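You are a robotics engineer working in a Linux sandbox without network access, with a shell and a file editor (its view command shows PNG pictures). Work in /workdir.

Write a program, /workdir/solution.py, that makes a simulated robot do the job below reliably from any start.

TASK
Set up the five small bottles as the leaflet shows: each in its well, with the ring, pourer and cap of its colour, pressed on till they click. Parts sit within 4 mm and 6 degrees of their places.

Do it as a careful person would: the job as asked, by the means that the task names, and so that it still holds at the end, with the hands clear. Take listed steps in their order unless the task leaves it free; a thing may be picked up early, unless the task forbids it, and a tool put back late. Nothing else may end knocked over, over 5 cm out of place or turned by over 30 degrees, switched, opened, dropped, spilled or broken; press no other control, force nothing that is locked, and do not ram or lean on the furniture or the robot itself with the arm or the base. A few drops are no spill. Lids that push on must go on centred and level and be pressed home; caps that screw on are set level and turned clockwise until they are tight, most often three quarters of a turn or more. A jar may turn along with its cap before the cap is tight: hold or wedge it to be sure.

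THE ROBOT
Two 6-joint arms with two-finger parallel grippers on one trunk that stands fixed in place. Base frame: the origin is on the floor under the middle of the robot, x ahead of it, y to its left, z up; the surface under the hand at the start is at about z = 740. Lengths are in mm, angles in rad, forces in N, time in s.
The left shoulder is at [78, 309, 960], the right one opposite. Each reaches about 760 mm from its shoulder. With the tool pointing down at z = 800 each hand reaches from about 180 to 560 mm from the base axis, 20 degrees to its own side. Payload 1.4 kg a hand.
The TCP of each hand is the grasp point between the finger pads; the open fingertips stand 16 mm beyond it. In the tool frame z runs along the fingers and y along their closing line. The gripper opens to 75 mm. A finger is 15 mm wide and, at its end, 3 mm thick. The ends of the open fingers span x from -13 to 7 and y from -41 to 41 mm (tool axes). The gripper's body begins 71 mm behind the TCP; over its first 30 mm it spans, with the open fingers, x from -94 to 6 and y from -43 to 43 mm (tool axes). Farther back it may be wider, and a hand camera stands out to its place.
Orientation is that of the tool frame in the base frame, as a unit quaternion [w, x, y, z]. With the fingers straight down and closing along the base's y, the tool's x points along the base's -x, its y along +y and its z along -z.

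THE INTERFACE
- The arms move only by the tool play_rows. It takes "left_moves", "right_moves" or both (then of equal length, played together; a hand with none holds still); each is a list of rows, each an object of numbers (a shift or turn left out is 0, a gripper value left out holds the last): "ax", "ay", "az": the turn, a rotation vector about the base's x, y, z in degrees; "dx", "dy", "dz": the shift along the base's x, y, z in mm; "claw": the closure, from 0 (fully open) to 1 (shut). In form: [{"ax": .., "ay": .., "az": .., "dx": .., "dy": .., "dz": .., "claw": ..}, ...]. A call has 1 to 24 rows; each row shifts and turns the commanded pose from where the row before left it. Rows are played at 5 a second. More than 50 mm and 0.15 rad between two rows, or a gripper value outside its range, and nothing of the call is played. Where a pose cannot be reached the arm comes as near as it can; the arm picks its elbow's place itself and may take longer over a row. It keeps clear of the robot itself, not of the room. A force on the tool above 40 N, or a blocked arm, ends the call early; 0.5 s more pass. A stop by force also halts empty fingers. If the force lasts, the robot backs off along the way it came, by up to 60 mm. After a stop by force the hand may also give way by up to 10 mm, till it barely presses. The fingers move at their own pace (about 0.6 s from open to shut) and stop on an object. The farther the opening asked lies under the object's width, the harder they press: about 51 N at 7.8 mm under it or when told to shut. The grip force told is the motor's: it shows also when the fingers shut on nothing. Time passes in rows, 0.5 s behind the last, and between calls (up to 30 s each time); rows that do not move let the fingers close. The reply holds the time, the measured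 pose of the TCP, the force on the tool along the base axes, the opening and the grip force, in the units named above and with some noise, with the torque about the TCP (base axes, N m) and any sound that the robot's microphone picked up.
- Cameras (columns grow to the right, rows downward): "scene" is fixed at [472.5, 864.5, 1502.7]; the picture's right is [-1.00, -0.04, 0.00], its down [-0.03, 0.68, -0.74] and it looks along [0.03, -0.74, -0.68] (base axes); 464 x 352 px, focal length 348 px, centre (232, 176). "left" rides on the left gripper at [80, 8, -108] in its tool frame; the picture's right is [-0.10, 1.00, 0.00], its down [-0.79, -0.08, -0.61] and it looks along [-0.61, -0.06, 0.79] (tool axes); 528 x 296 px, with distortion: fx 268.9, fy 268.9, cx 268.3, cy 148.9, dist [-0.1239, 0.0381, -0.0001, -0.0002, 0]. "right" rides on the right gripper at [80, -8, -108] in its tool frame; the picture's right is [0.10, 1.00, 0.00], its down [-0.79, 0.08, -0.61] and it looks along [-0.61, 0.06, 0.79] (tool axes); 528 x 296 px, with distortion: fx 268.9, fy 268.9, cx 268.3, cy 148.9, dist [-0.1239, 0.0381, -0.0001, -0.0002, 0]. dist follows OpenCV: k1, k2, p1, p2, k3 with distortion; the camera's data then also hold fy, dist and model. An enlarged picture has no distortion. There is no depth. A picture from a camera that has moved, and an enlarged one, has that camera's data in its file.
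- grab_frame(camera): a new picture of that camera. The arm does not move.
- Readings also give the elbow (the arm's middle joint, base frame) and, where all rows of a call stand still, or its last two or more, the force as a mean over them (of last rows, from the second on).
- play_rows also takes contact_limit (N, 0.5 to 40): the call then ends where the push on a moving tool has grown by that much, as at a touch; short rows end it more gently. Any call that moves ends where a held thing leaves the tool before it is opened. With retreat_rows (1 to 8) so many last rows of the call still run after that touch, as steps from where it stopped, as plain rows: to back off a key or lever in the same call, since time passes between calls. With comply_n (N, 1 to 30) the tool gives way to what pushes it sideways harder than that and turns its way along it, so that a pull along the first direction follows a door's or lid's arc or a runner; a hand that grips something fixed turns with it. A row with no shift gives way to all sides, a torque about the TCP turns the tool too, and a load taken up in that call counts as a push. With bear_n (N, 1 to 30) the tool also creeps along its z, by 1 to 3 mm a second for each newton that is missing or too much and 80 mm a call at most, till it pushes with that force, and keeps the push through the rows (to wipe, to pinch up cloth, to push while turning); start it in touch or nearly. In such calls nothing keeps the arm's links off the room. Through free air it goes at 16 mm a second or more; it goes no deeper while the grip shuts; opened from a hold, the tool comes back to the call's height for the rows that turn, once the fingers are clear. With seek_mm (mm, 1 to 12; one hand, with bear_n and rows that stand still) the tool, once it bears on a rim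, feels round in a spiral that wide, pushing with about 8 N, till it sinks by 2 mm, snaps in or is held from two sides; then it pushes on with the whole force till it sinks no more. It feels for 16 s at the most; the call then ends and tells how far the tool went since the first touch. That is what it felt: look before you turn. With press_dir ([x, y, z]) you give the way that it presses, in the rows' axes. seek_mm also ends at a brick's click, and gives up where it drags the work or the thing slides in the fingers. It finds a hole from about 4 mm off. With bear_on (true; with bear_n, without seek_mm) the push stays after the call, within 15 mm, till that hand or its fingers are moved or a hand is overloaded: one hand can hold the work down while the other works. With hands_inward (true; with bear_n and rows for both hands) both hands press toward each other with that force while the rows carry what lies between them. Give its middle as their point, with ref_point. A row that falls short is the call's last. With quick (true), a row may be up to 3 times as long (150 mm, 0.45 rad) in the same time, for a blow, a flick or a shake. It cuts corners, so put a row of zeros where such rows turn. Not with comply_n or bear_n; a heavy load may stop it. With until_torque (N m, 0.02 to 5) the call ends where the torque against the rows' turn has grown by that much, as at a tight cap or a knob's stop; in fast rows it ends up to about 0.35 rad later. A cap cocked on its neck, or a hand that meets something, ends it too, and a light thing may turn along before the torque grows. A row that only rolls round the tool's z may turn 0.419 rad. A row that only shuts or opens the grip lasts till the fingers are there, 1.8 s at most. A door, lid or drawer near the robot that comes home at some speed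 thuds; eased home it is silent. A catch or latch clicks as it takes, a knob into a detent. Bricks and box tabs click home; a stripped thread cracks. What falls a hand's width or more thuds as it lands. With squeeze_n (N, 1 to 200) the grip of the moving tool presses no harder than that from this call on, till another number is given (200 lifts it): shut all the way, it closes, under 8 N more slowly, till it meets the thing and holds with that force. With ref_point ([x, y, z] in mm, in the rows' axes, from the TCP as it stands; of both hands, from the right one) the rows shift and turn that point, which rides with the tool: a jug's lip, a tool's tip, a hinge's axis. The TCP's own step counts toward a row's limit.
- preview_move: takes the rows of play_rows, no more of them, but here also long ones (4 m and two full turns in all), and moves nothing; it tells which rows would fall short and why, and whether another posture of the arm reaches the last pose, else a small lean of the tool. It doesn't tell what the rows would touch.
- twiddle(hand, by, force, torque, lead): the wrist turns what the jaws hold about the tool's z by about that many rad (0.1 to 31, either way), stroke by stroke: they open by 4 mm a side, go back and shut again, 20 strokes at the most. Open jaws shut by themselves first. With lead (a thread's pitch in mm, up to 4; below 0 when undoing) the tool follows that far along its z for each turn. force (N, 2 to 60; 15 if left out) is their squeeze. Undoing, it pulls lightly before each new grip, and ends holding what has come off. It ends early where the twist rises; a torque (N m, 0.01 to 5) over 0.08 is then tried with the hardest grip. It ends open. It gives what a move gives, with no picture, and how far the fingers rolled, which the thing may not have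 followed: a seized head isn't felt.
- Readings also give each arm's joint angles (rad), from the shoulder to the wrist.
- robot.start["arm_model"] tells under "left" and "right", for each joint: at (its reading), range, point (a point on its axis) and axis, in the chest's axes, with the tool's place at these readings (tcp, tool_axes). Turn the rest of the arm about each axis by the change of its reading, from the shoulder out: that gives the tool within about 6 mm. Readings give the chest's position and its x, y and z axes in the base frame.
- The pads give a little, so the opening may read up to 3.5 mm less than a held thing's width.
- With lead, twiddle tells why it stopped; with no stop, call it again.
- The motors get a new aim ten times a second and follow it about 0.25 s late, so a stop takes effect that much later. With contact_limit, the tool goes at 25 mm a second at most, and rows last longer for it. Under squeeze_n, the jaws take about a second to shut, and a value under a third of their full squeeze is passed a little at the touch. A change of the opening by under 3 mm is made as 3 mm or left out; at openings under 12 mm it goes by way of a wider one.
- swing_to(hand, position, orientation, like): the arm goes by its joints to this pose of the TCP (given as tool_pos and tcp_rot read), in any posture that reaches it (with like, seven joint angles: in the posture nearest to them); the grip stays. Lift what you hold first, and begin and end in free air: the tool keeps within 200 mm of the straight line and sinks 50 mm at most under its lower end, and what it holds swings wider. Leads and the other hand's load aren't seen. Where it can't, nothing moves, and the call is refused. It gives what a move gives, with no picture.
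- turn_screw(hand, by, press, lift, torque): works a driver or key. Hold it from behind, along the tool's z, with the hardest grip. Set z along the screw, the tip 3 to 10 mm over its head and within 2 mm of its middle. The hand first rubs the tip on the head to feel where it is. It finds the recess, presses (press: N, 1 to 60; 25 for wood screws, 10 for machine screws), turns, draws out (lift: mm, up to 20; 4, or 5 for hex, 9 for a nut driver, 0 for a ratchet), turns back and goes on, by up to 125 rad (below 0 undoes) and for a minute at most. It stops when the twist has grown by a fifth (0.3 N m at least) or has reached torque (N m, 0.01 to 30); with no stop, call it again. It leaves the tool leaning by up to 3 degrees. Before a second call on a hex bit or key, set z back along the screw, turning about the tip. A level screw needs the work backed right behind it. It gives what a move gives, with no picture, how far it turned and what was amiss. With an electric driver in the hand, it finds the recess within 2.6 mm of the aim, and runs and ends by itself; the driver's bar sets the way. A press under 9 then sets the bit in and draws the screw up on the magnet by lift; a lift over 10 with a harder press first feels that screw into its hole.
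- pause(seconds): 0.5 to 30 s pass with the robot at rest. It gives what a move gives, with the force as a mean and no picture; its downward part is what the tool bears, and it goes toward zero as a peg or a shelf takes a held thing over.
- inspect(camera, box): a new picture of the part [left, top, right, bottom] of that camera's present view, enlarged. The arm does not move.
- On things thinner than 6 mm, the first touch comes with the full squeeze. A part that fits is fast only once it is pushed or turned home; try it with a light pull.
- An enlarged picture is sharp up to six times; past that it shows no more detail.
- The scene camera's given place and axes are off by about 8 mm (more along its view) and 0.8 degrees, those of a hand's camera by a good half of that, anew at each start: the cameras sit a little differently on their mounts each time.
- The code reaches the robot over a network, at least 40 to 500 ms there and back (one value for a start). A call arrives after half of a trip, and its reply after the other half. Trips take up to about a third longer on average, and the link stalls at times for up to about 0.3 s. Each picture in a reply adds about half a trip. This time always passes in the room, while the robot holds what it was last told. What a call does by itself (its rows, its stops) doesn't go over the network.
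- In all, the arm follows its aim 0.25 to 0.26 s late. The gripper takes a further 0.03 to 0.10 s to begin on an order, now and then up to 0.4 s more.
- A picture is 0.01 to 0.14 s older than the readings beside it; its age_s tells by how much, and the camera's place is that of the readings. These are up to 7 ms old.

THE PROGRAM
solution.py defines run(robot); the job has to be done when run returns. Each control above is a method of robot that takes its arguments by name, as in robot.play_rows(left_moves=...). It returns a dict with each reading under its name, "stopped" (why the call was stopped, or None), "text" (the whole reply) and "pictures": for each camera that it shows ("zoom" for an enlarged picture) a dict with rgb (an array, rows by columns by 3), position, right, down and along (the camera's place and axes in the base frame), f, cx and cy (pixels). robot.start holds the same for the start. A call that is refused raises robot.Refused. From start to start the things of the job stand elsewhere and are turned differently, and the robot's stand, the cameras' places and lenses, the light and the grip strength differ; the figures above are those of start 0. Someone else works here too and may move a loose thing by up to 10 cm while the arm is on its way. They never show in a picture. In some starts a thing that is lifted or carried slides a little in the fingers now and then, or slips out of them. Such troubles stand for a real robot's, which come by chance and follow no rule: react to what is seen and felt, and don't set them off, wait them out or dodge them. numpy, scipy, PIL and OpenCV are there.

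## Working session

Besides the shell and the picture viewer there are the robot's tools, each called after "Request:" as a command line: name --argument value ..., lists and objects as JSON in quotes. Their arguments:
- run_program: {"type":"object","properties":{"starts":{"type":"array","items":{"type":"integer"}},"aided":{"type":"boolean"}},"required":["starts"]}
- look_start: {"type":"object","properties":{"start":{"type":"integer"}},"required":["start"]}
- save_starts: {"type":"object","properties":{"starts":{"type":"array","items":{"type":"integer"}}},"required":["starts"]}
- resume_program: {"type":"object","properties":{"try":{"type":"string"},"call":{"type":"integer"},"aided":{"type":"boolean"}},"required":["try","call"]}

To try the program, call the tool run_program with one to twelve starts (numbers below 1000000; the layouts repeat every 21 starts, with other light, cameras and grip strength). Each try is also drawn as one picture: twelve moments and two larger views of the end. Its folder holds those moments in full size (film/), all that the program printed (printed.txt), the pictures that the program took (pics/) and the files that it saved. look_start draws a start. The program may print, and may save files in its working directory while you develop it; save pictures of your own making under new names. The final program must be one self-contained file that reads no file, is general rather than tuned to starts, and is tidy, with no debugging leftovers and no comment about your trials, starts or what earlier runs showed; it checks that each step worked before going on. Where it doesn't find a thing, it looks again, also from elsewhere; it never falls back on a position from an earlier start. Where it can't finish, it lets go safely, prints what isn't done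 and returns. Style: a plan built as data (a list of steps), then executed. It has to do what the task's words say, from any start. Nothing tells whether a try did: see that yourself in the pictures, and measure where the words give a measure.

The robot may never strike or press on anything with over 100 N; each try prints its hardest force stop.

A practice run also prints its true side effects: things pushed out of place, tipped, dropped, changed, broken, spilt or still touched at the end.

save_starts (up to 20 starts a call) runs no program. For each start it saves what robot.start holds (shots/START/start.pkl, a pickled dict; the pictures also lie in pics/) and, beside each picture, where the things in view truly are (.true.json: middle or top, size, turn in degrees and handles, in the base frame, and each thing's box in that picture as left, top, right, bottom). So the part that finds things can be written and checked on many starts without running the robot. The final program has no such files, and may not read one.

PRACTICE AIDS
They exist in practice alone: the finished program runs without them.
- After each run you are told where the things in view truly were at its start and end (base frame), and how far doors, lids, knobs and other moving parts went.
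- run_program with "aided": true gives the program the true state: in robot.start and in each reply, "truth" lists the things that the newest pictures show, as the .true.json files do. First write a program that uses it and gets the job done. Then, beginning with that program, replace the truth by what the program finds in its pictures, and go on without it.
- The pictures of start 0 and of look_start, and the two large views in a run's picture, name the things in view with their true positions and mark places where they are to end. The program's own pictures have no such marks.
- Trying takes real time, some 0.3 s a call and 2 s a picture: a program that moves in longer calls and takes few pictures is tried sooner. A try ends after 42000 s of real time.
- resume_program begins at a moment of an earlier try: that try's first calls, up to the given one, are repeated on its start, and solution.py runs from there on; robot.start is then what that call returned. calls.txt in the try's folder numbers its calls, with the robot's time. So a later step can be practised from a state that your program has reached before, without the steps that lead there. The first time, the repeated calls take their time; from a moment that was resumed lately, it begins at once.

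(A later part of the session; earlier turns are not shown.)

View /workdir/pics/scenes0.png

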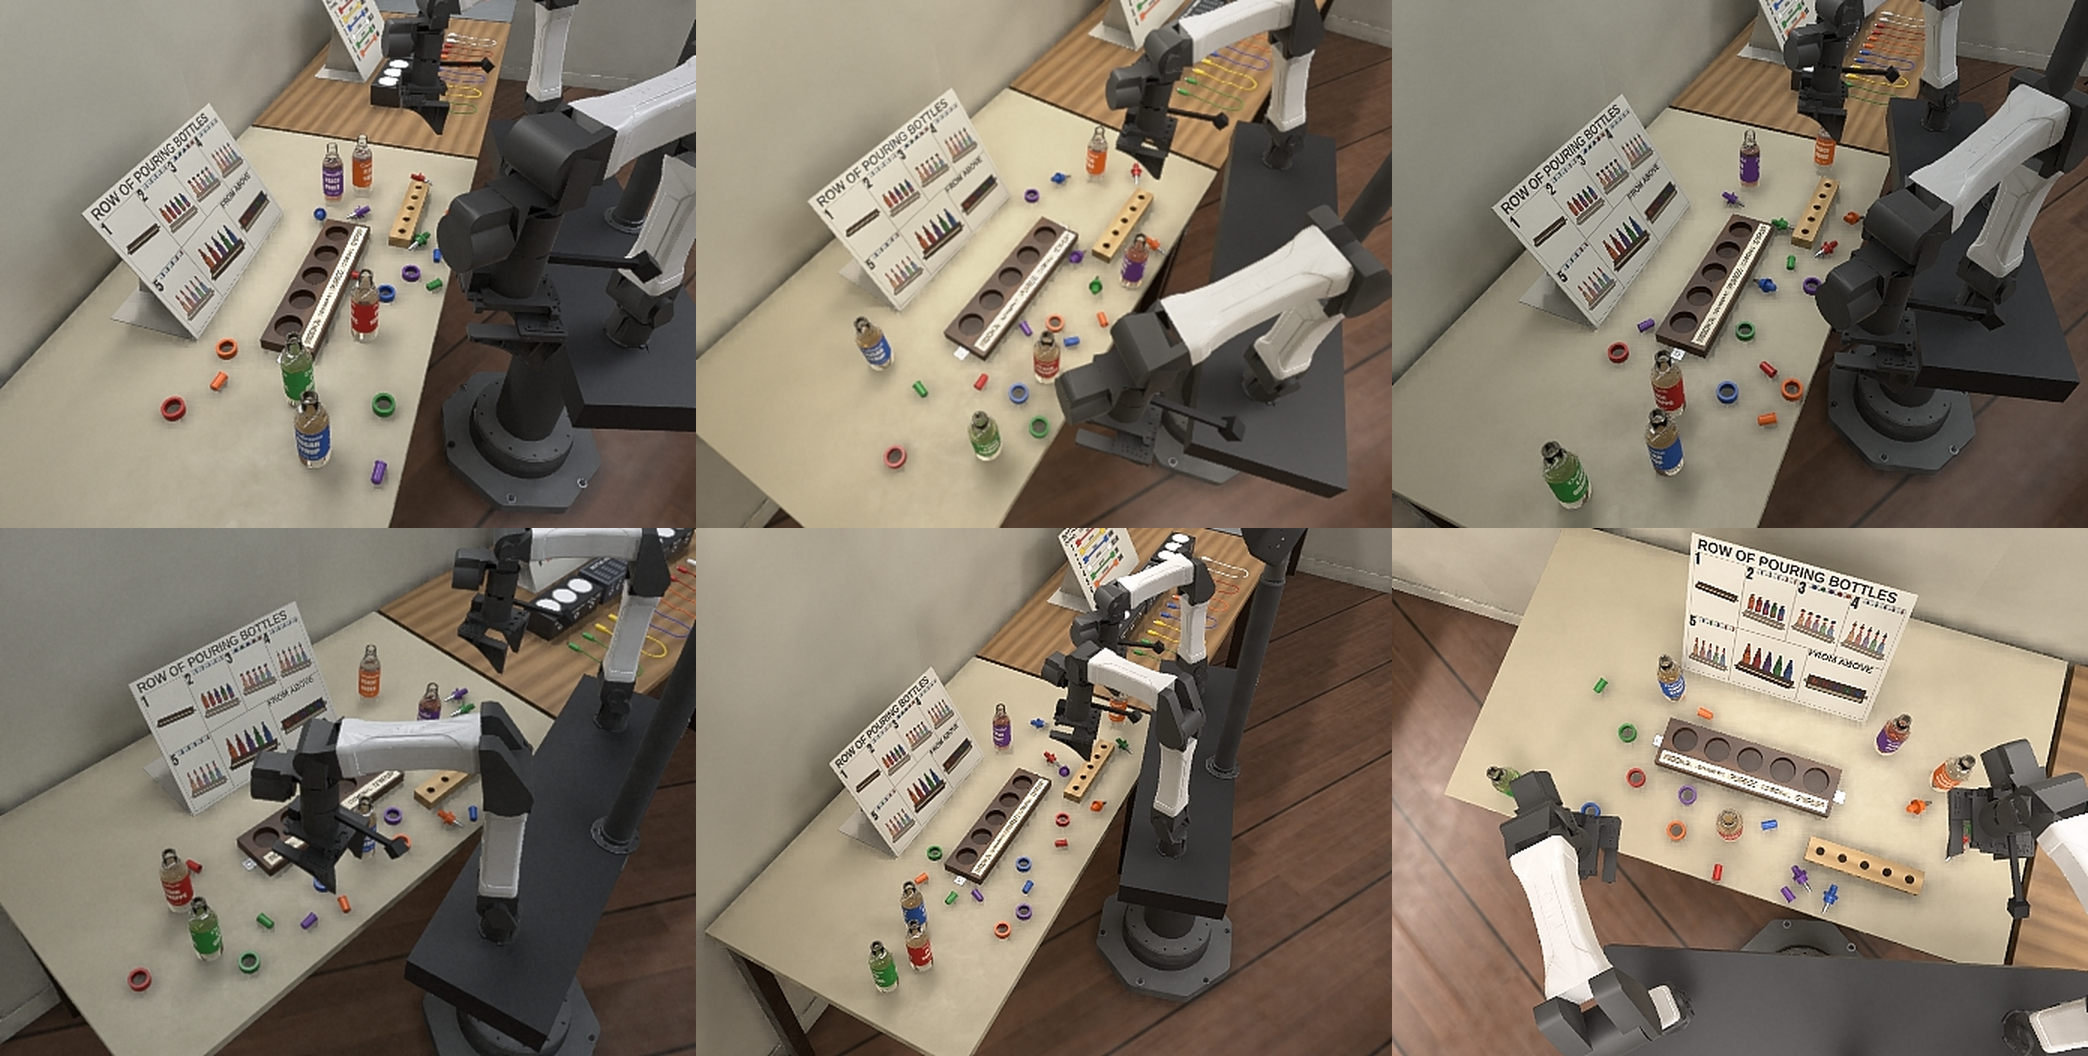

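View /workdir/pics/scenes1.png

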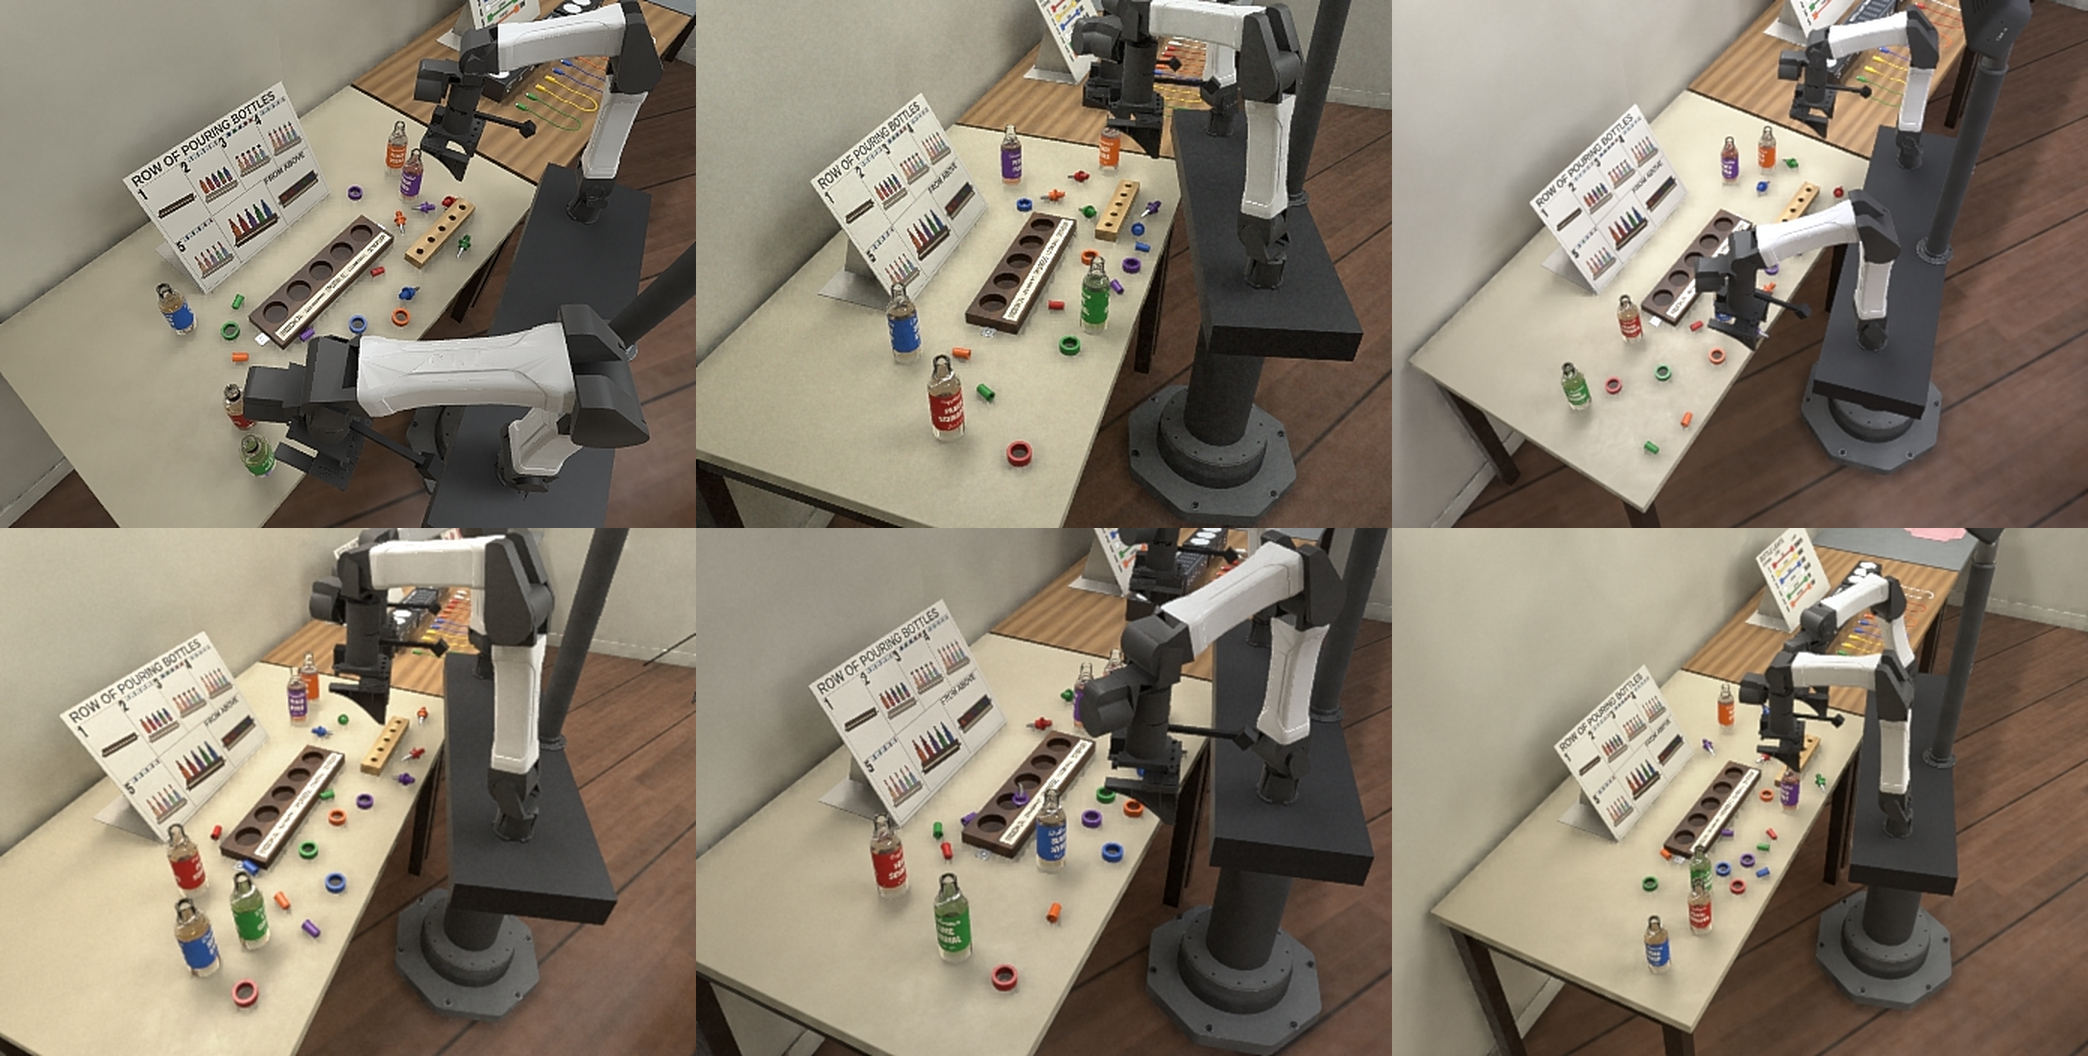

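View /workdir/pics/scenes2.png

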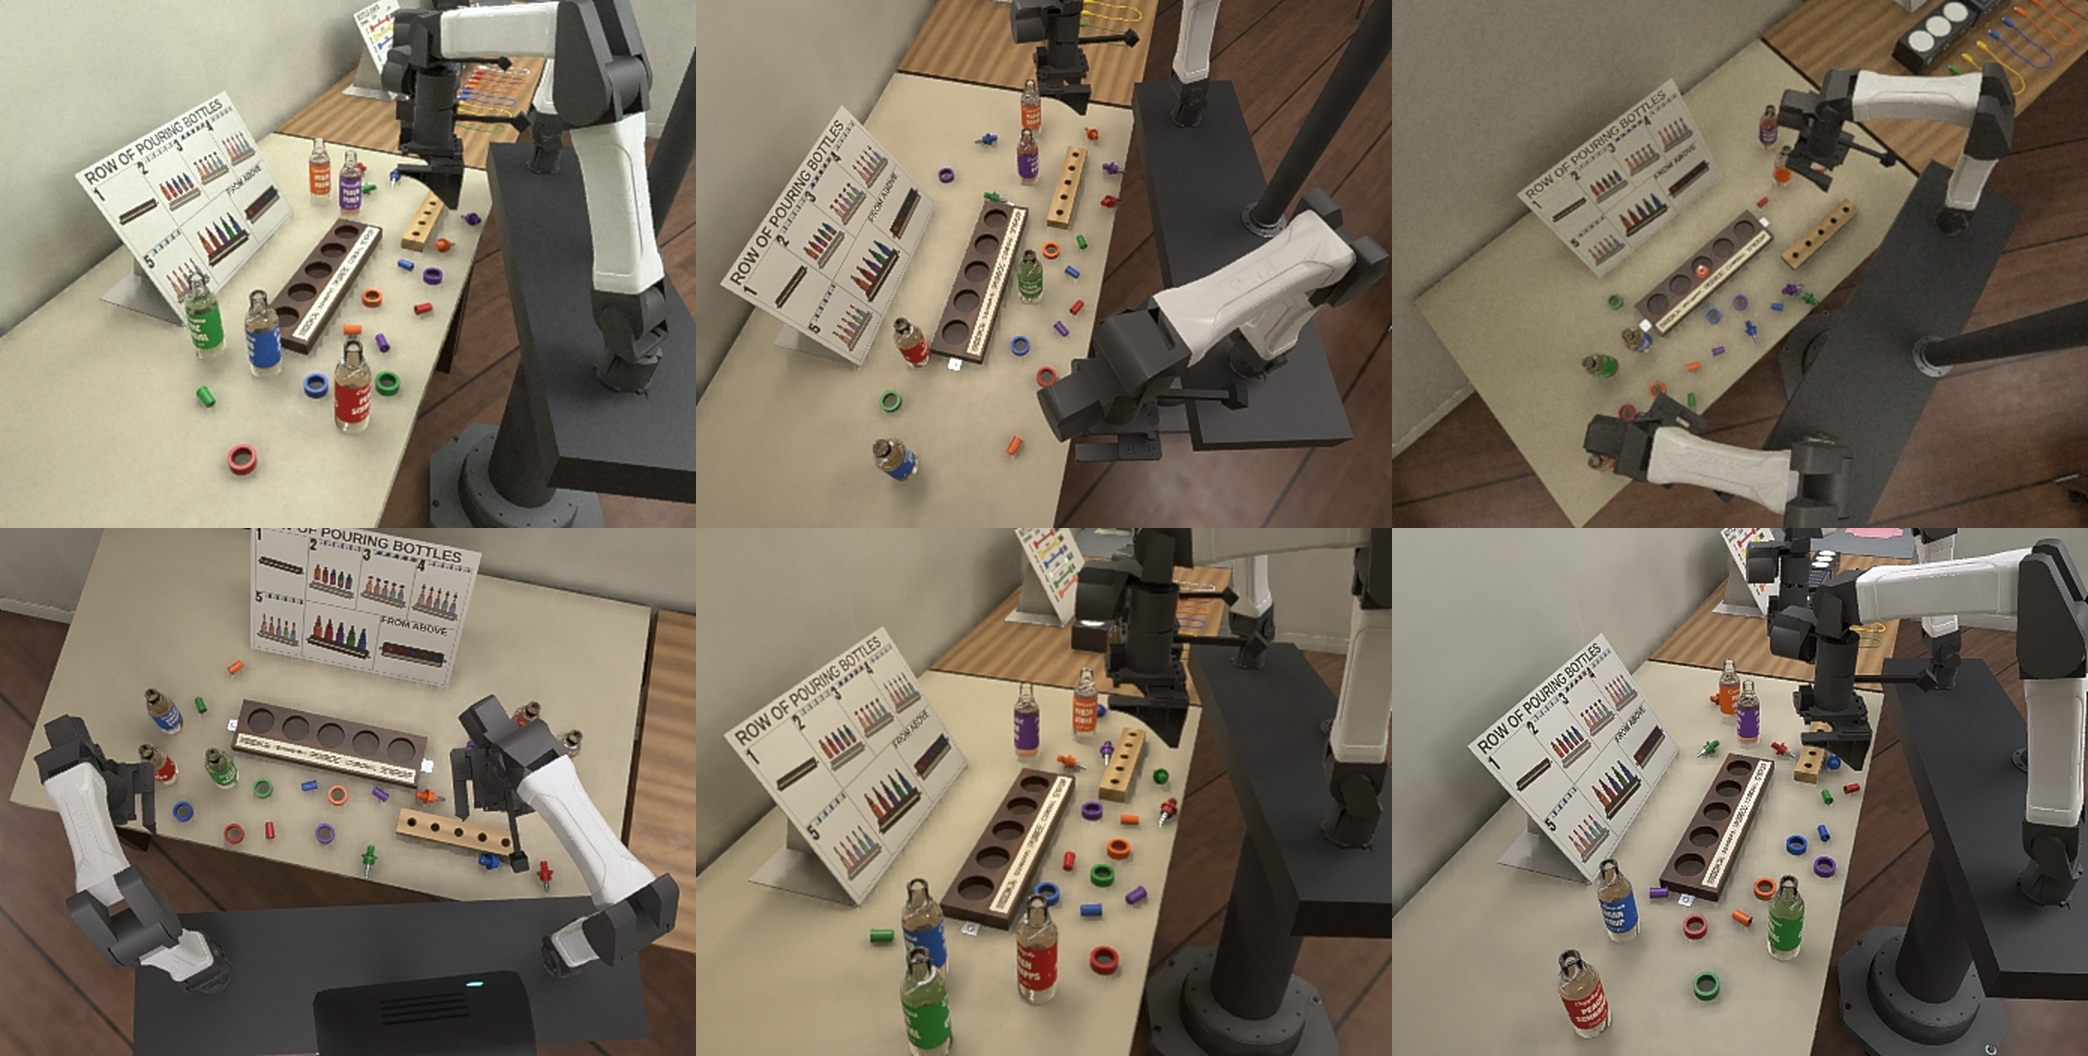

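```bash
cd /workdir; python3 -c "
import json,collections
import numpy as np
T=collections.defaultdict(list)
for s in range(20):
    seen={}
    for c in ['scene','left','right']:
        for t in json.load(open(f'shots/{s}/pics/000_{c}.true.json'))['things']:
            seen[t['name']]=t
    for n,t in seen.items(): T[n].append((s,t['centre'],t['yaw'],t['tilt']))
for n,l in T.items():
    print(n,len(l),' '.join(f'{s}:({c[0]:.0f},{c[1]:.0f}'+(f',{c[2]:.0f},y{y:.0f},t{t}' if 'pourer' in n or t not in (0,92) else '')+')' for s,c,y,t in l))
"
```

```text
small vodka bottle 20 0:(493,-267) 1:(486,-243) 2:(327,-250) 3:(602,-208) 4:(263,-244) 5:(527,-216) 6:(531,-356) 7:(326,-298) 8:(458,-289) 9:(539,-286) 10:(384,-113) 11:(581,-196) 12:(560,-301) 13:(422,-396) 14:(472,-245) 15:(447,-363) 16:(414,-173) 17:(541,-329) 18:(494,-381) 19:(504,-382)
orange neck ring 20 0:(729,266) 1:(455,228) 2:(366,439) 3:(317,150) 4:(411,540) 5:(392,333) 6:(339,69) 7:(366,106) 8:(406,374) 9:(386,195) 10:(300,249) 11:(405,110) 12:(403,61) 13:(386,-12) 14:(434,390) 15:(391,73) 16:(366,210) 17:(453,222) 18:(378,102) 19:(655,319)
small schnapps bottle 20 0:(478,210) 1:(440,337) 2:(573,493) 3:(605,489) 4:(568,655) 5:(400,221) 6:(526,398) 7:(581,584) 8:(626,367) 9:(619,412) 10:(678,533) 11:(484,582) 12:(410,328) 13:(658,225) 14:(437,557) 15:(455,417) 16:(487,484) 17:(690,456) 18:(617,482) 19:(394,356)
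red neck ring 20 0:(790,394) 1:(651,580) 2:(696,402) 3:(559,654) 4:(342,178) 5:(500,427) 6:(431,304) 7:(464,630) 8:(615,515) 9:(462,597) 10:(449,682) 11:(422,454) 12:(547,416) 13:(407,279) 14:(465,470) 15:(323,279) 16:(400,442) 17:(563,302) 18:(429,171) 19:(564,502)
small puree bottle 20 0:(563,-225) 1:(325,62) 2:(513,-152) 3:(421,-162) 4:(570,-66) 5:(601,-100) 6:(458,-280) 7:(568,-210) 8:(548,-218) 9:(555,-190) 10:(438,-36) 11:(339,136) 12:(481,-241) 13:(433,-233) 14:(564,-321) 15:(505,-293) 16:(532,-93) 17:(494,-228) 18:(377,-381) 19:(558,-229)
purple neck ring 20 0:(382,52) 1:(620,-113) 2:(339,186) 3:(367,95) 4:(374,480) 5:(468,316) 6:(585,-219) 7:(279,128) 8:(348,78) 9:(334,136) 10:(374,295) 11:(414,363) 12:(291,-20) 13:(634,-240) 14:(382,106) 15:(316,101) 16:(405,107) 17:(348,169) 18:(427,61) 19:(519,-137)
small cordial bottle 20 0:(584,357) 1:(500,511) 2:(689,661) 3:(498,540) 4:(625,720) 5:(463,662) 6:(455,455) 7:(355,315) 8:(676,569) 9:(479,495) 10:(536,640) 11:(505,482) 12:(660,218) 13:(433,91) 14:(567,410) 15:(441,295) 16:(609,568) 17:(423,328) 18:(654,359) 19:(543,395)
green neck ring 20 0:(443,374) 1:(420,450) 2:(464,321) 3:(419,527) 4:(636,359) 5:(599,454) 6:(653,261) 7:(397,382) 8:(515,451) 9:(427,297) 10:(357,216) 11:(633,483) 12:(362,260) 13:(700,316) 14:(648,273) 15:(413,222) 16:(395,274) 17:(536,403) 18:(350,-34) 19:(642,243)
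small syrup bottle 20 0:(551,459) 1:(771,411) 2:(557,593) 3:(378,201) 4:(612,563) 5:(702,361) 6:(753,289) 7:(687,418) 8:(421,258) 9:(544,553) 10:(429,417) 11:(551,700) 12:(557,246) 13:(664,430) 14:(532,318) 15:(562,408) 16:(631,461) 17:(677,306) 18:(490,364) 19:(450,265)
blue neck ring 20 0:(436,114) 1:(478,399) 2:(479,459) 3:(400,313) 4:(408,344) 5:(422,515) 6:(416,127) 7:(525,-95) 8:(419,94) 9:(362,370) 10:(325,380) 11:(468,403) 12:(471,279) 13:(456,213) 14:(420,169) 15:(372,380) 16:(479,320) 17:(395,117) 18:(473,272) 19:(378,126)
orange pourer 20 0:(269,-133,752,y102,t110) 1:(287,-41,753,y-149,t108) 2:(248,-40,753,y-105,t108) 3:(258,42,753,y-113,t108) 4:(257,110,753,y-67,t108) 5:(468,-166,753,y-10,t108) 6:(439,-176,752,y-87,t108) 7:(461,-134,752,y-39,t108) 8:(341,159,753,y-3,t108) 9:(216,-239,752,y116,t108) 10:(230,44,753,y-113,t108) 11:(384,-191,753,y34,t108) 12:(264,-125,753,y-85,t108) 13:(268,-368,752,y-100,t108) 14:(502,95,776,y-27,t0) 15:(379,-109,752,y-131,t108) 16:(441,-46,753,y115,t108) 17:(569,-400,753,y145,t108) 18:(335,-295,753,y130,t108) 19:(461,-180,753,y-4,t108)
orange dust cap 20 0:(728,338) 1:(361,187) 2:(404,502) 3:(338,335) 4:(643,443) 5:(649,289) 6:(601,302) 7:(590,418) 8:(422,549) 9:(448,425) 10:(400,541) 11:(622,381) 12:(429,150) 13:(469,404) 14:(392,297) 15:(675,274) 16:(341,130) 17:(490,283) 18:(334,181) 19:(384,243)
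red pourer 19 0:(337,-302,753,y111,t108) 1:(379,-268,753,y45,t108) 2:(314,77,753,y-17,t108) 4:(414,-33,753,y101,t108) 5:(383,-238,752,y111,t108) 6:(348,-301,753,y-126,t108) 7:(402,-235,753,y25,t108) 8:(231,-242,752,y-127,t108) 9:(234,-50,753,y25,t108) 10:(535,-6,752,y-41,t108) 11:(437,-51,752,y67,t108) 12:(487,-453,753,y20,t108) 13:(237,-144,752,y-120,t110) 14:(391,-309,753,y-167,t108) 15:(212,-318,753,y-174,t108) 16:(275,110,752,y93,t108) 17:(413,-176,753,y-143,t108) 18:(254,-407,753,y12,t108) 19:(424,-257,753,y45,t108)
red dust cap 20 0:(490,65) 1:(556,398) 2:(413,402) 3:(637,416) 4:(330,257) 5:(311,243) 6:(432,-19) 7:(428,272) 8:(480,304) 9:(623,274) 10:(612,435) 11:(367,261) 12:(308,78) 13:(338,131) 14:(476,-156) 15:(327,209) 16:(447,246) 17:(273,-51) 18:(270,-9) 19:(332,221)
purple pourer 19 0:(499,-152,753,y-172,t108) 1:(454,41,753,y-113,t108) 2:(542,-70,753,y163,t108) 3:(421,-321,753,y50,t108) 4:(373,-1,752,y-118,t108) 5:(306,72,752,y-175,t108) 6:(405,-248,753,y125,t108) 7:(228,-91,753,y43,t108) 8:(332,281,752,y-152,t110) 9:(255,49,752,y-62,t108) 10:(511,289,776,y77,t0) 11:(609,-71,753,y132,t108) 12:(205,-240,753,y-25,t108) 13:(221,-243,752,y174,t109) 14:(288,6,752,y86,t108) 15:(482,-201,753,y32,t108) 16:(369,-84,753,y100,t108) 18:(398,-193,753,y-31,t108) 19:(328,73,753,y113,t108)
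purple dust cap 20 0:(452,491) 1:(509,261) 2:(659,332) 3:(375,402) 4:(493,461) 5:(275,99) 6:(502,196) 7:(309,206) 8:(298,8) 9:(386,474) 10:(598,339) 11:(481,276) 12:(376,173) 13:(372,180) 14:(362,235) 15:(390,-11) 16:(348,319) 17:(631,237) 18:(608,148) 19:(240,-41)
green pourer 2 3:(384,-280,753,y48,t108) 17:(585,-176,753,y76,t108)
```

```bash
cd /workdir; mkdir -p dev; cat > dev/k0.py <<'EOF'
import pickle, numpy as np
from scipy.spatial.transform import Rotation as Rot
np.set_printoptions(precision=2,suppress=True,linewidth=160)
def zero(m,q):
    P=np.array(m['point'],float);A=np.array(m['axis'],float);t=np.array(m['tcp'],float);R=np.array(m['tool_axes'],float).T
    for i in range(7):
        if i==2: continue
        r=Rot.from_rotvec(A[i]/np.linalg.norm(A[i])*(q[i]-m['at'][i])).as_matrix()
        p=P[i].copy()
        P[i:]=(P[i:]-p)@r.T+p;A[i:]=A[i:]@r.T;t=r@(t-p)+p;R=r@R
    return P,A,t,R
for s in [0,1,2,7]:
    d=pickle.load(open(f'shots/{s}/start.pkl','rb'))
    for h in ['left','right']:
        P,A,t,R=zero(d['arm_model'][h],[0,0,0,np.pi/2,0,np.pi/2,0])
        if s==0: print(h);print(np.c_[P,A]);print(R)
        print(t,P[4],P[6])
EOF
python3 dev/k0.py
cat > solution.py <<'EOF'
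import numpy as np, time, pickle, os
def run(robot):
    print(os.getcwd(), os.listdir('.'), os.cpu_count(), os.path.exists('/workdir/dev'))
    def show(tag,r,t0):
        print(tag,round(time.time()-t0,2),r['time_s'],r['left_tool_pos'],r['left_tcp_rot'],r['left_ft_force'],r['left_finger_gap'],list(r['pictures']),r['stopped'])
    t0=time.time(); r=robot.play_rows(left_moves=[{}]); show('still',r,t0); print(r['text']); print(r.keys())
    for i in range(3):
        t0=time.time(); r=robot.play_rows(left_moves=[{}]); show('still',r,t0)
    for d in [dict(dx=30),dict(dx=-30),dict(dx=30),dict(dx=-30),dict(dz=20),dict(dz=-20),dict(dx=1),dict(dx=1),dict(dx=1),dict(dx=1),dict(dx=1),dict(dx=1),dict(dy=1),dict(dy=1),dict(dy=1),dict(dy=1),dict(dz=1),dict(dz=1),dict(dz=1),dict(dz=1)]:
        t0=time.time(); r=robot.play_rows(left_moves=[d]); show(str(d),r,t0)
    t0=time.time(); r=robot.play_rows(left_moves=[dict(dy=-5)]*24); show('24',r,t0)
    t0=time.time(); r=robot.pause(seconds=2); show('pause',r,t0);print(r['text'])
    t0=time.time(); r=robot.grab_frame(camera='left'); print(time.time()-t0, r['text'], r.keys())
    t0=time.time(); r=robot.inspect(camera='left',box=[200,100,376,199]); print(time.time()-t0, r['text'], {a:(b if a!='rgb' else b.shape) for a,b in r['pictures']['zoom'].items()})
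    t0=time.time(); r=robot.preview_move(left_moves=[dict(dx=400),dict(dz=-100)]); print(time.time()-t0, r['text'], r.keys())
    t0=time.time(); r=robot.swing_to(hand='left',position=[400,400,1000],orientation=[0,0,1,0]); show('swing',r,t0);print(r['text'])
    t0=time.time(); r=robot.play_rows(left_moves=[dict(claw=1)]); show('claw',r,t0)
    open('out.txt','w').write('x')
EOF
```

```text
left
[[ 60.   300.   -40.9    0.     0.    -1.  ]
 [ 79.95 299.96   0.    -0.     1.    -0.  ]
 [ 79.95 299.96   0.     0.     0.     0.  ]
 [ 80.   299.99 263.97  -0.     1.    -0.  ]
 [325.07 299.99 324.04  -0.     1.    -0.  ]
 [399.11 300.   363.5   -0.    -0.     1.  ]
 [434.38 300.   323.94  -1.    -0.    -0.  ]]
[[ 0. -0.  1.]
 [-0.  1.  0.]
 [-1. -0.  0.]]
[565.42 300.   279.96] [325.07 299.99 324.04] [434.38 300.   323.94]
right
[[  60.   -300.    -40.9     0.      0.      1.  ]
 [  80.01 -299.95   -0.     -0.      1.     -0.  ]
 [  80.01 -299.95   -0.      0.      0.      0.  ]
 [  79.95 -299.99  264.01   -0.      1.     -0.  ]
 [ 324.98 -299.95  323.98   -0.      1.     -0.  ]
 [ 398.93 -299.95  363.51    0.      0.     -1.  ]
 [ 434.28 -299.94  324.05    1.      0.      0.  ]]
[[ 0. -0.  1.]
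 [ 0.  1.  0.]
 [-1.  0.  0.]]
[ 565.25 -300.    280.05] [ 324.98 -299.95  323.98] [ 434.28 -299.94  324.05]
[565.27 300.05 280.07] [324.99 299.99 324.02] [434.3  300.03 324.01]
[ 565.29 -300.    279.92] [ 325.05 -299.94  323.97] [ 434.36 -299.97  323.97]
[565.28 300.02 279.89] [325.02 299.98 323.95] [434.33 299.99 323.93]
[ 565.24 -300.04  280.07] [ 324.95 -300.    324.03] [ 434.27 -300.04  324.07]
[565.28 300.03 280.06] [324.96 299.98 324.04] [434.26 300.   324.03]
[ 565.28 -299.99  279.87] [ 325.04 -299.98  323.95] [ 434.34 -299.96  323.9 ]
```

Request:
run_program --starts '[0]'

```text
start 0: the program ran to its end; ended at 29 s after 31 calls; force stops 0; side effects: none; picture: runs/004_start0/film.png
truly, at the start (base frame, mm): small vodka bottle middle [493.0, -267.0, 817.0], turned 54.0 degrees; orange neck ring middle [729.0, 266.0, 748.0], turned 53.0 degrees; small schnapps bottle middle [478.0, 210.0, 817.0], turned 88.0 degrees; red neck ring middle [790.0, 394.0, 748.0], turned -34.0 degrees; small puree bottle middle [563.0, -225.0, 817.0], turned 180.0 degrees; purple neck ring middle [382.0, 52.0, 748.0], turned -104.0 degrees; small cordial bottle middle [584.0, 357.0, 817.0], turned 92.0 degrees; green neck ring middle [443.0, 374.0, 748.0], turned -179.0 degrees; small syrup bottle middle [551.0, 459.0, 817.0], turned -14.0 degrees; blue neck ring middle [436.0, 114.0, 748.0], turned -150.0 degrees; orange pourer middle [269.0, -133.0, 752.0], turned 102.0 degrees; orange dust cap middle [728.0, 338.0, 749.0], turned 66.0 degrees; red pourer middle [337.0, -302.0, 753.0], turned 111.0 degrees; red dust cap middle [490.0, 65.0, 749.0], turned 176.0 degrees; purple pourer middle [499.0, -152.0, 753.0], turned -172.0 degrees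; purple dust cap middle [452.0, 491.0, 749.0], turned 74.0 degrees
truly, at the end (base frame, mm): small vodka bottle middle [493.0, -267.0, 817.0], turned 54.0 degrees; orange neck ring middle [729.0, 266.0, 748.0], turned 53.0 degrees; small schnapps bottle middle [478.0, 210.0, 817.0], turned 88.0 degrees; red neck ring middle [790.0, 394.0, 748.0], turned -34.0 degrees; small puree bottle middle [563.0, -225.0, 817.0], turned 180.0 degrees; purple neck ring middle [382.0, 52.0, 748.0], turned -104.0 degrees; small cordial bottle middle [584.0, 357.0, 817.0], turned 92.0 degrees; green neck ring middle [443.0, 374.0, 748.0], turned -179.0 degrees; small syrup bottle middle [551.0, 459.0, 817.0], turned -14.0 degrees; blue neck ring middle [436.0, 114.0, 748.0], turned -150.0 degrees; orange pourer middle [269.0, -133.0, 752.0], turned 102.0 degrees; orange dust cap middle [728.0, 338.0, 749.0], turned 66.0 degrees; red pourer middle [337.0, -302.0, 753.0], turned 111.0 degrees; red dust cap middle [490.0, 65.0, 749.0], turned 176.0 degrees; purple pourer middle [499.0, -152.0, 753.0], turned -172.0 degrees; purple dust cap middle [452.0, 491.0, 749.0], turned 74.0 degrees
.5, 323.2, 1015.3] [0.001, -0.001, 1.0, 0.002] [1.5, 1.5, 0.7] 75.1 [] None
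pause 0.93 26.4 [288.4, 323.1, 1015.2] [0.0, -0.001, 1.0, 0.002] [1.2, 1.4, 1.1] 75.1 [] None
time_s: 26.4
left_tool_pos: [288.4, 323.1, 1015.2]
left_tcp_rot: [0.0, -0.001, 1.0, 0.002]
left_ft_force: [1.2, 1.4, 1.1]
left_mean force: [1.56, 0.62, 0.66]
left_torque: [-0.01, 0.01, -0.03]
left_finger_gap: 75.1
left_gripper_force: 0.1
left_joint angles: [-0.084, 0.012, 0.0, 1.674, 1.456, 1.574, -0.082]
left_elbow: [82.9, 302.1, 1224.0]
right_tool_pos: [327.1, -221.7, 962.7]
right_tcp_rot: [0.003, 0.0, 1.0, 0.003]
right_ft_force: [-0.5, 0.3, -0.4]
right_mean force: [0.07, -0.05, 0.04]
right_torque: [0.04, -0.01, 0.0]
right_finger_gap: 75.1
right_gripper_force: 0.1
right_joint angles: [0.244, 0.182, 0.0, 1.695, 1.26, 1.567, 0.244]
right_elbow: [125.8, -283.9, 1219.8]
chest position: [-0.1, 0.2, 959.9]
chest axes: [[1.0, 0.0, 0.0], [0.0, 1.0, 0.0], [0.0, 0.0, 1.0]]
0.4162328243255615 taken dict_keys(['stopped', 'text', 'taken', 'pictures'])
0.297731876373291 2.92 times; it has an f, cx and cy of its own {'position': array([ 208.5,  330.2, 1122.8]), 'right': array([0.0975, 0.9952, 0.0043]), 'down': array([ 0.7862, -0.0796,  0.6128]), 'along': array([ 0.6103, -0.0563, -0.7902]), 'f': 785.6, 'cx': 203.6, 'cy': 146.1, 'age_s': 0.114, 'rgb': (296, 528, 3)}
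0.09866523742675781 left hand would fall short: row 1, 2 (row 1: joint 4 at its end (1 is at the shoulder); short by 301.0 mm and 0.0 rad; no clear posture reaches the last pose from here) dict_keys(['stopped', 'text', 'left hand would fall short', 'pictures'])
swing 0.45 27.7 [399.7, 398.0, 1001.4] [0.005, -0.003, 1.0, 0.004] [-3.8, -1.7, -1.5] 75.1 [] None
time_s: 27.7
left_tool_pos: [399.7, 398.0, 1001.4]
left_tcp_rot: [0.005, -0.003, 1.0, 0.004]
left_ft_force: [-3.8, -1.7, -1.5]
left_torque: [0.02, -0.01, -0.01]
left_finger_gap: 75.1
left_gripper_force: 0.0
left_joint angles: [-0.25, 0.497, 0.0, 1.114, 1.52, 1.576, -0.244]
left_elbow: [202.0, 336.0, 1192.0]
right_tool_pos: [327.1, -221.7, 962.7]
right_tcp_rot: [0.003, 0.0, 1.0, 0.003]
right_ft_force: [-0.8, 0.5, 0.5]
right_torque: [0.0, -0.01, 0.01]
right_finger_gap: 75.1
right_gripper_force: 0.1
right_joint angles: [0.244, 0.182, 0.0, 1.695, 1.26, 1.567, 0.244]
right_elbow: [125.8, -283.9, 1219.8]
chest position: [-0.1, 0.2, 959.9]
chest axes: [[1.0, 0.0, 0.0], [0.0, 1.0, 0.0], [0.0, 0.0, 1.0]]
claw 0.42 28.9 [399.5, 398.9, 1001.6] [0.006, 0.0, 1.0, 0.003] [-2.9, -0.1, -1.4] 0.0 [] None
```

```bash
cd /workdir; grep -v '^left_\|^right_\|^chest' runs/004_start0/printed.txt | cut -c1-330 | head -34; ls runs/004_start0 runs/004_start0/pics
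```

```text
/workdir/runs/004_start0 ['.link', 'solution.py', 'printed.txt', 'pics'] 2 True
still 0.32 0.8 [280.1, 439.3, 1016.1] [-0.001, -0.003, 1.0, 0.004] [0.1, -0.6, 0.7] 75.1 [] None
time_s: 0.8
left joints allow a turn about the tool's z of: [1.571, -2.618]
dict_keys(['stopped', 'text', 'time_s', 'left_tool_pos', 'left_tcp_rot', 'left_ft_force', 'left_mean force', 'left_torque', 'left_finger_gap', 'left_gripper_force', 'left_joint angles', 'left_elbow', 'right_tool_pos', 'right_tcp_rot', 'right_ft_force', 'right_mean force', 'right_torque', 'right_finger_gap', 'right_gripper_force'
still 0.3 1.5 [280.1, 439.3, 1016.1] [-0.001, -0.003, 1.0, 0.004] [-0.5, 0.2, 0.4] 75.1 [] None
still 0.3 2.3 [280.1, 439.3, 1016.1] [-0.001, -0.003, 1.0, 0.004] [-0.9, 0.4, -0.1] 75.1 [] None
still 0.3 3.1 [280.1, 439.3, 1016.1] [-0.001, -0.003, 1.0, 0.004] [0.3, 0.3, 0.0] 75.1 [] None
{'dx': 30} 0.31 3.8 [306.7, 440.1, 1014.9] [0.001, -0.001, 1.0, 0.005] [-3.6, -0.8, -2.1] 75.1 [] None
{'dx': -30} 0.31 4.6 [282.3, 439.1, 1014.0] [-0.003, -0.003, 1.0, 0.004] [3.0, 1.3, 1.4] 75.1 [] None
{'dx': 30} 0.31 5.4 [306.7, 439.1, 1015.9] [0.002, -0.002, 1.0, 0.005] [-3.3, 0.2, -1.6] 75.1 [] None
{'dx': -30} 0.41 6.2 [283.4, 438.0, 1014.7] [-0.004, -0.003, 1.0, 0.004] [1.9, -0.3, 1.4] 75.1 [] None
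{'dz': 20} 0.31 6.9 [281.3, 437.3, 1030.0] [-0.004, -0.003, 1.0, 0.004] [-1.7, -1.3, -1.7] 75.1 [] None
{'dz': -20} 0.32 7.7 [279.7, 438.4, 1012.7] [-0.007, -0.003, 1.0, 0.002] [1.8, 0.9, 1.2] 75.1 [] None
{'dx': 1} 0.31 8.4 [279.8, 438.2, 1012.7] [-0.008, -0.003, 1.0, 0.001] [0.5, 1.3, 1.0] 75.1 [] None
{'dx': 1} 0.32 9.2 [279.9, 438.0, 1012.7] [-0.008, -0.003, 1.0, 0.001] [0.3, 0.4, -0.6] 75.1 [] None
{'dx': 1} 0.3 10.0 [280.3, 437.8, 1012.4] [-0.008, -0.002, 1.0, 0.001] [0.0, -0.2, 0.3] 75.1 [] None
{'dx': 1} 0.32 10.8 [280.5, 437.5, 1012.5] [-0.008, -0.001, 1.0, 0.001] [-0.8, 0.1, -0.8] 75.1 [] None
{'dx': 1} 0.4 11.5 [281.4, 437.5, 1012.4] [-0.007, -0.001, 1.0, 0.002] [-1.0, -0.2, -0.9] 75.1 [] None
{'dx': 1} 0.34 12.3 [281.3, 437.5, 1012.5] [-0.007, -0.001, 1.0, 0.002] [-1.1, -0.5, -1.0] 75.1 [] None
{'dy': 1} 0.31 13.1 [281.2, 437.7, 1012.6] [-0.007, -0.001, 1.0, 0.002] [-1.2, 0.8, -0.7] 75.1 [] None
{'dy': 1} 0.53 13.8 [281.1, 438.2, 1012.5] [-0.006, -0.002, 1.0, 0.002] [-1.5, -1.0, -0.8] 75.1 [] None
{'dy': 1} 0.3 14.6 [281.8, 439.4, 1012.9] [-0.005, -0.003, 1.0, 0.002] [-1.0, -0.8, -0.9] 75.1 [] None
{'dy': 1} 0.3 15.4 [282.8, 440.1, 1013.1] [-0.005, -0.003, 1.0, 0.003] [-1.4, -0.7, -0.2] 75.1 [] None
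{'dz': 1} 0.3 16.1 [282.8, 440.1, 1013.2] [-0.005, -0.003, 1.0, 0.003] [-0.6, -0.8, -0.7] 75.1 [] None
{'dz': 1} 0.4 16.9 [283.0, 440.3, 1013.5] [-0.004, -0.003, 1.0, 0.003] [-0.6, -1.2, -1.0] 75.1 [] None
{'dz': 1} 0.31 17.7 [284.2, 441.0, 1015.1] [-0.001, -0.003, 1.0, 0.004] [-0.3, -0.6, -0.8] 75.1 [] None
{'dz': 1} 0.3 18.4 [284.7, 441.6, 1015.8] [0.0, -0.003, 1.0, 0.005] [-1.8, -1.3, -2.7] 75.1 [] None
24 1.9 23.8 [288.5, 323.2, 1015.3] [0.001, -0.001, 1.0, 0.002] [1.5, 1.5, 0.7] 75.1 [] None
pause 0.93 26.4 [288.4, 323.1, 1015.2] [0.0, -0.001, 1.0, 0.002] [1.2, 1.4, 1.1] 75.1 [] None
time_s: 26.4
0.4162328243255615 taken dict_keys(['stopped', 'text', 'taken', 'pictures'])
0.297731876373291 2.92 times; it has an f, cx and cy of its own {'position': array([ 208.5,  330.2, 1122.8]), 'right': array([0.0975, 0.9952, 0.0043]), 'down': array([ 0.7862, -0.0796,  0.6128]), 'along': array([ 0.6103, -0.0563, -0.7902]), 'f': 785.6, 'cx': 203.6, 'cy': 146.1, 'age_s': 0.114, 'rgb': (296, 528, 3)}
0.09866523742675781 left hand would fall short: row 1, 2 (row 1: joint 4 at its end (1 is at the shoulder); short by 301.0 mm and 0.0 rad; no clear posture reaches the last pose from here) dict_keys(['stopped', 'text', 'left hand would fall short', 'pictures'])
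runs/004_start0:
calls.txt
film
film.png
out.txt
pics
printed.txt
solution.py

runs/004_start0/pics:
000_left.json
000_left.png
000_right.json
000_right.png
000_scene.json
000_scene.png
031_left.json
031_left.png
032_zoom.json
032_zoom.png
```

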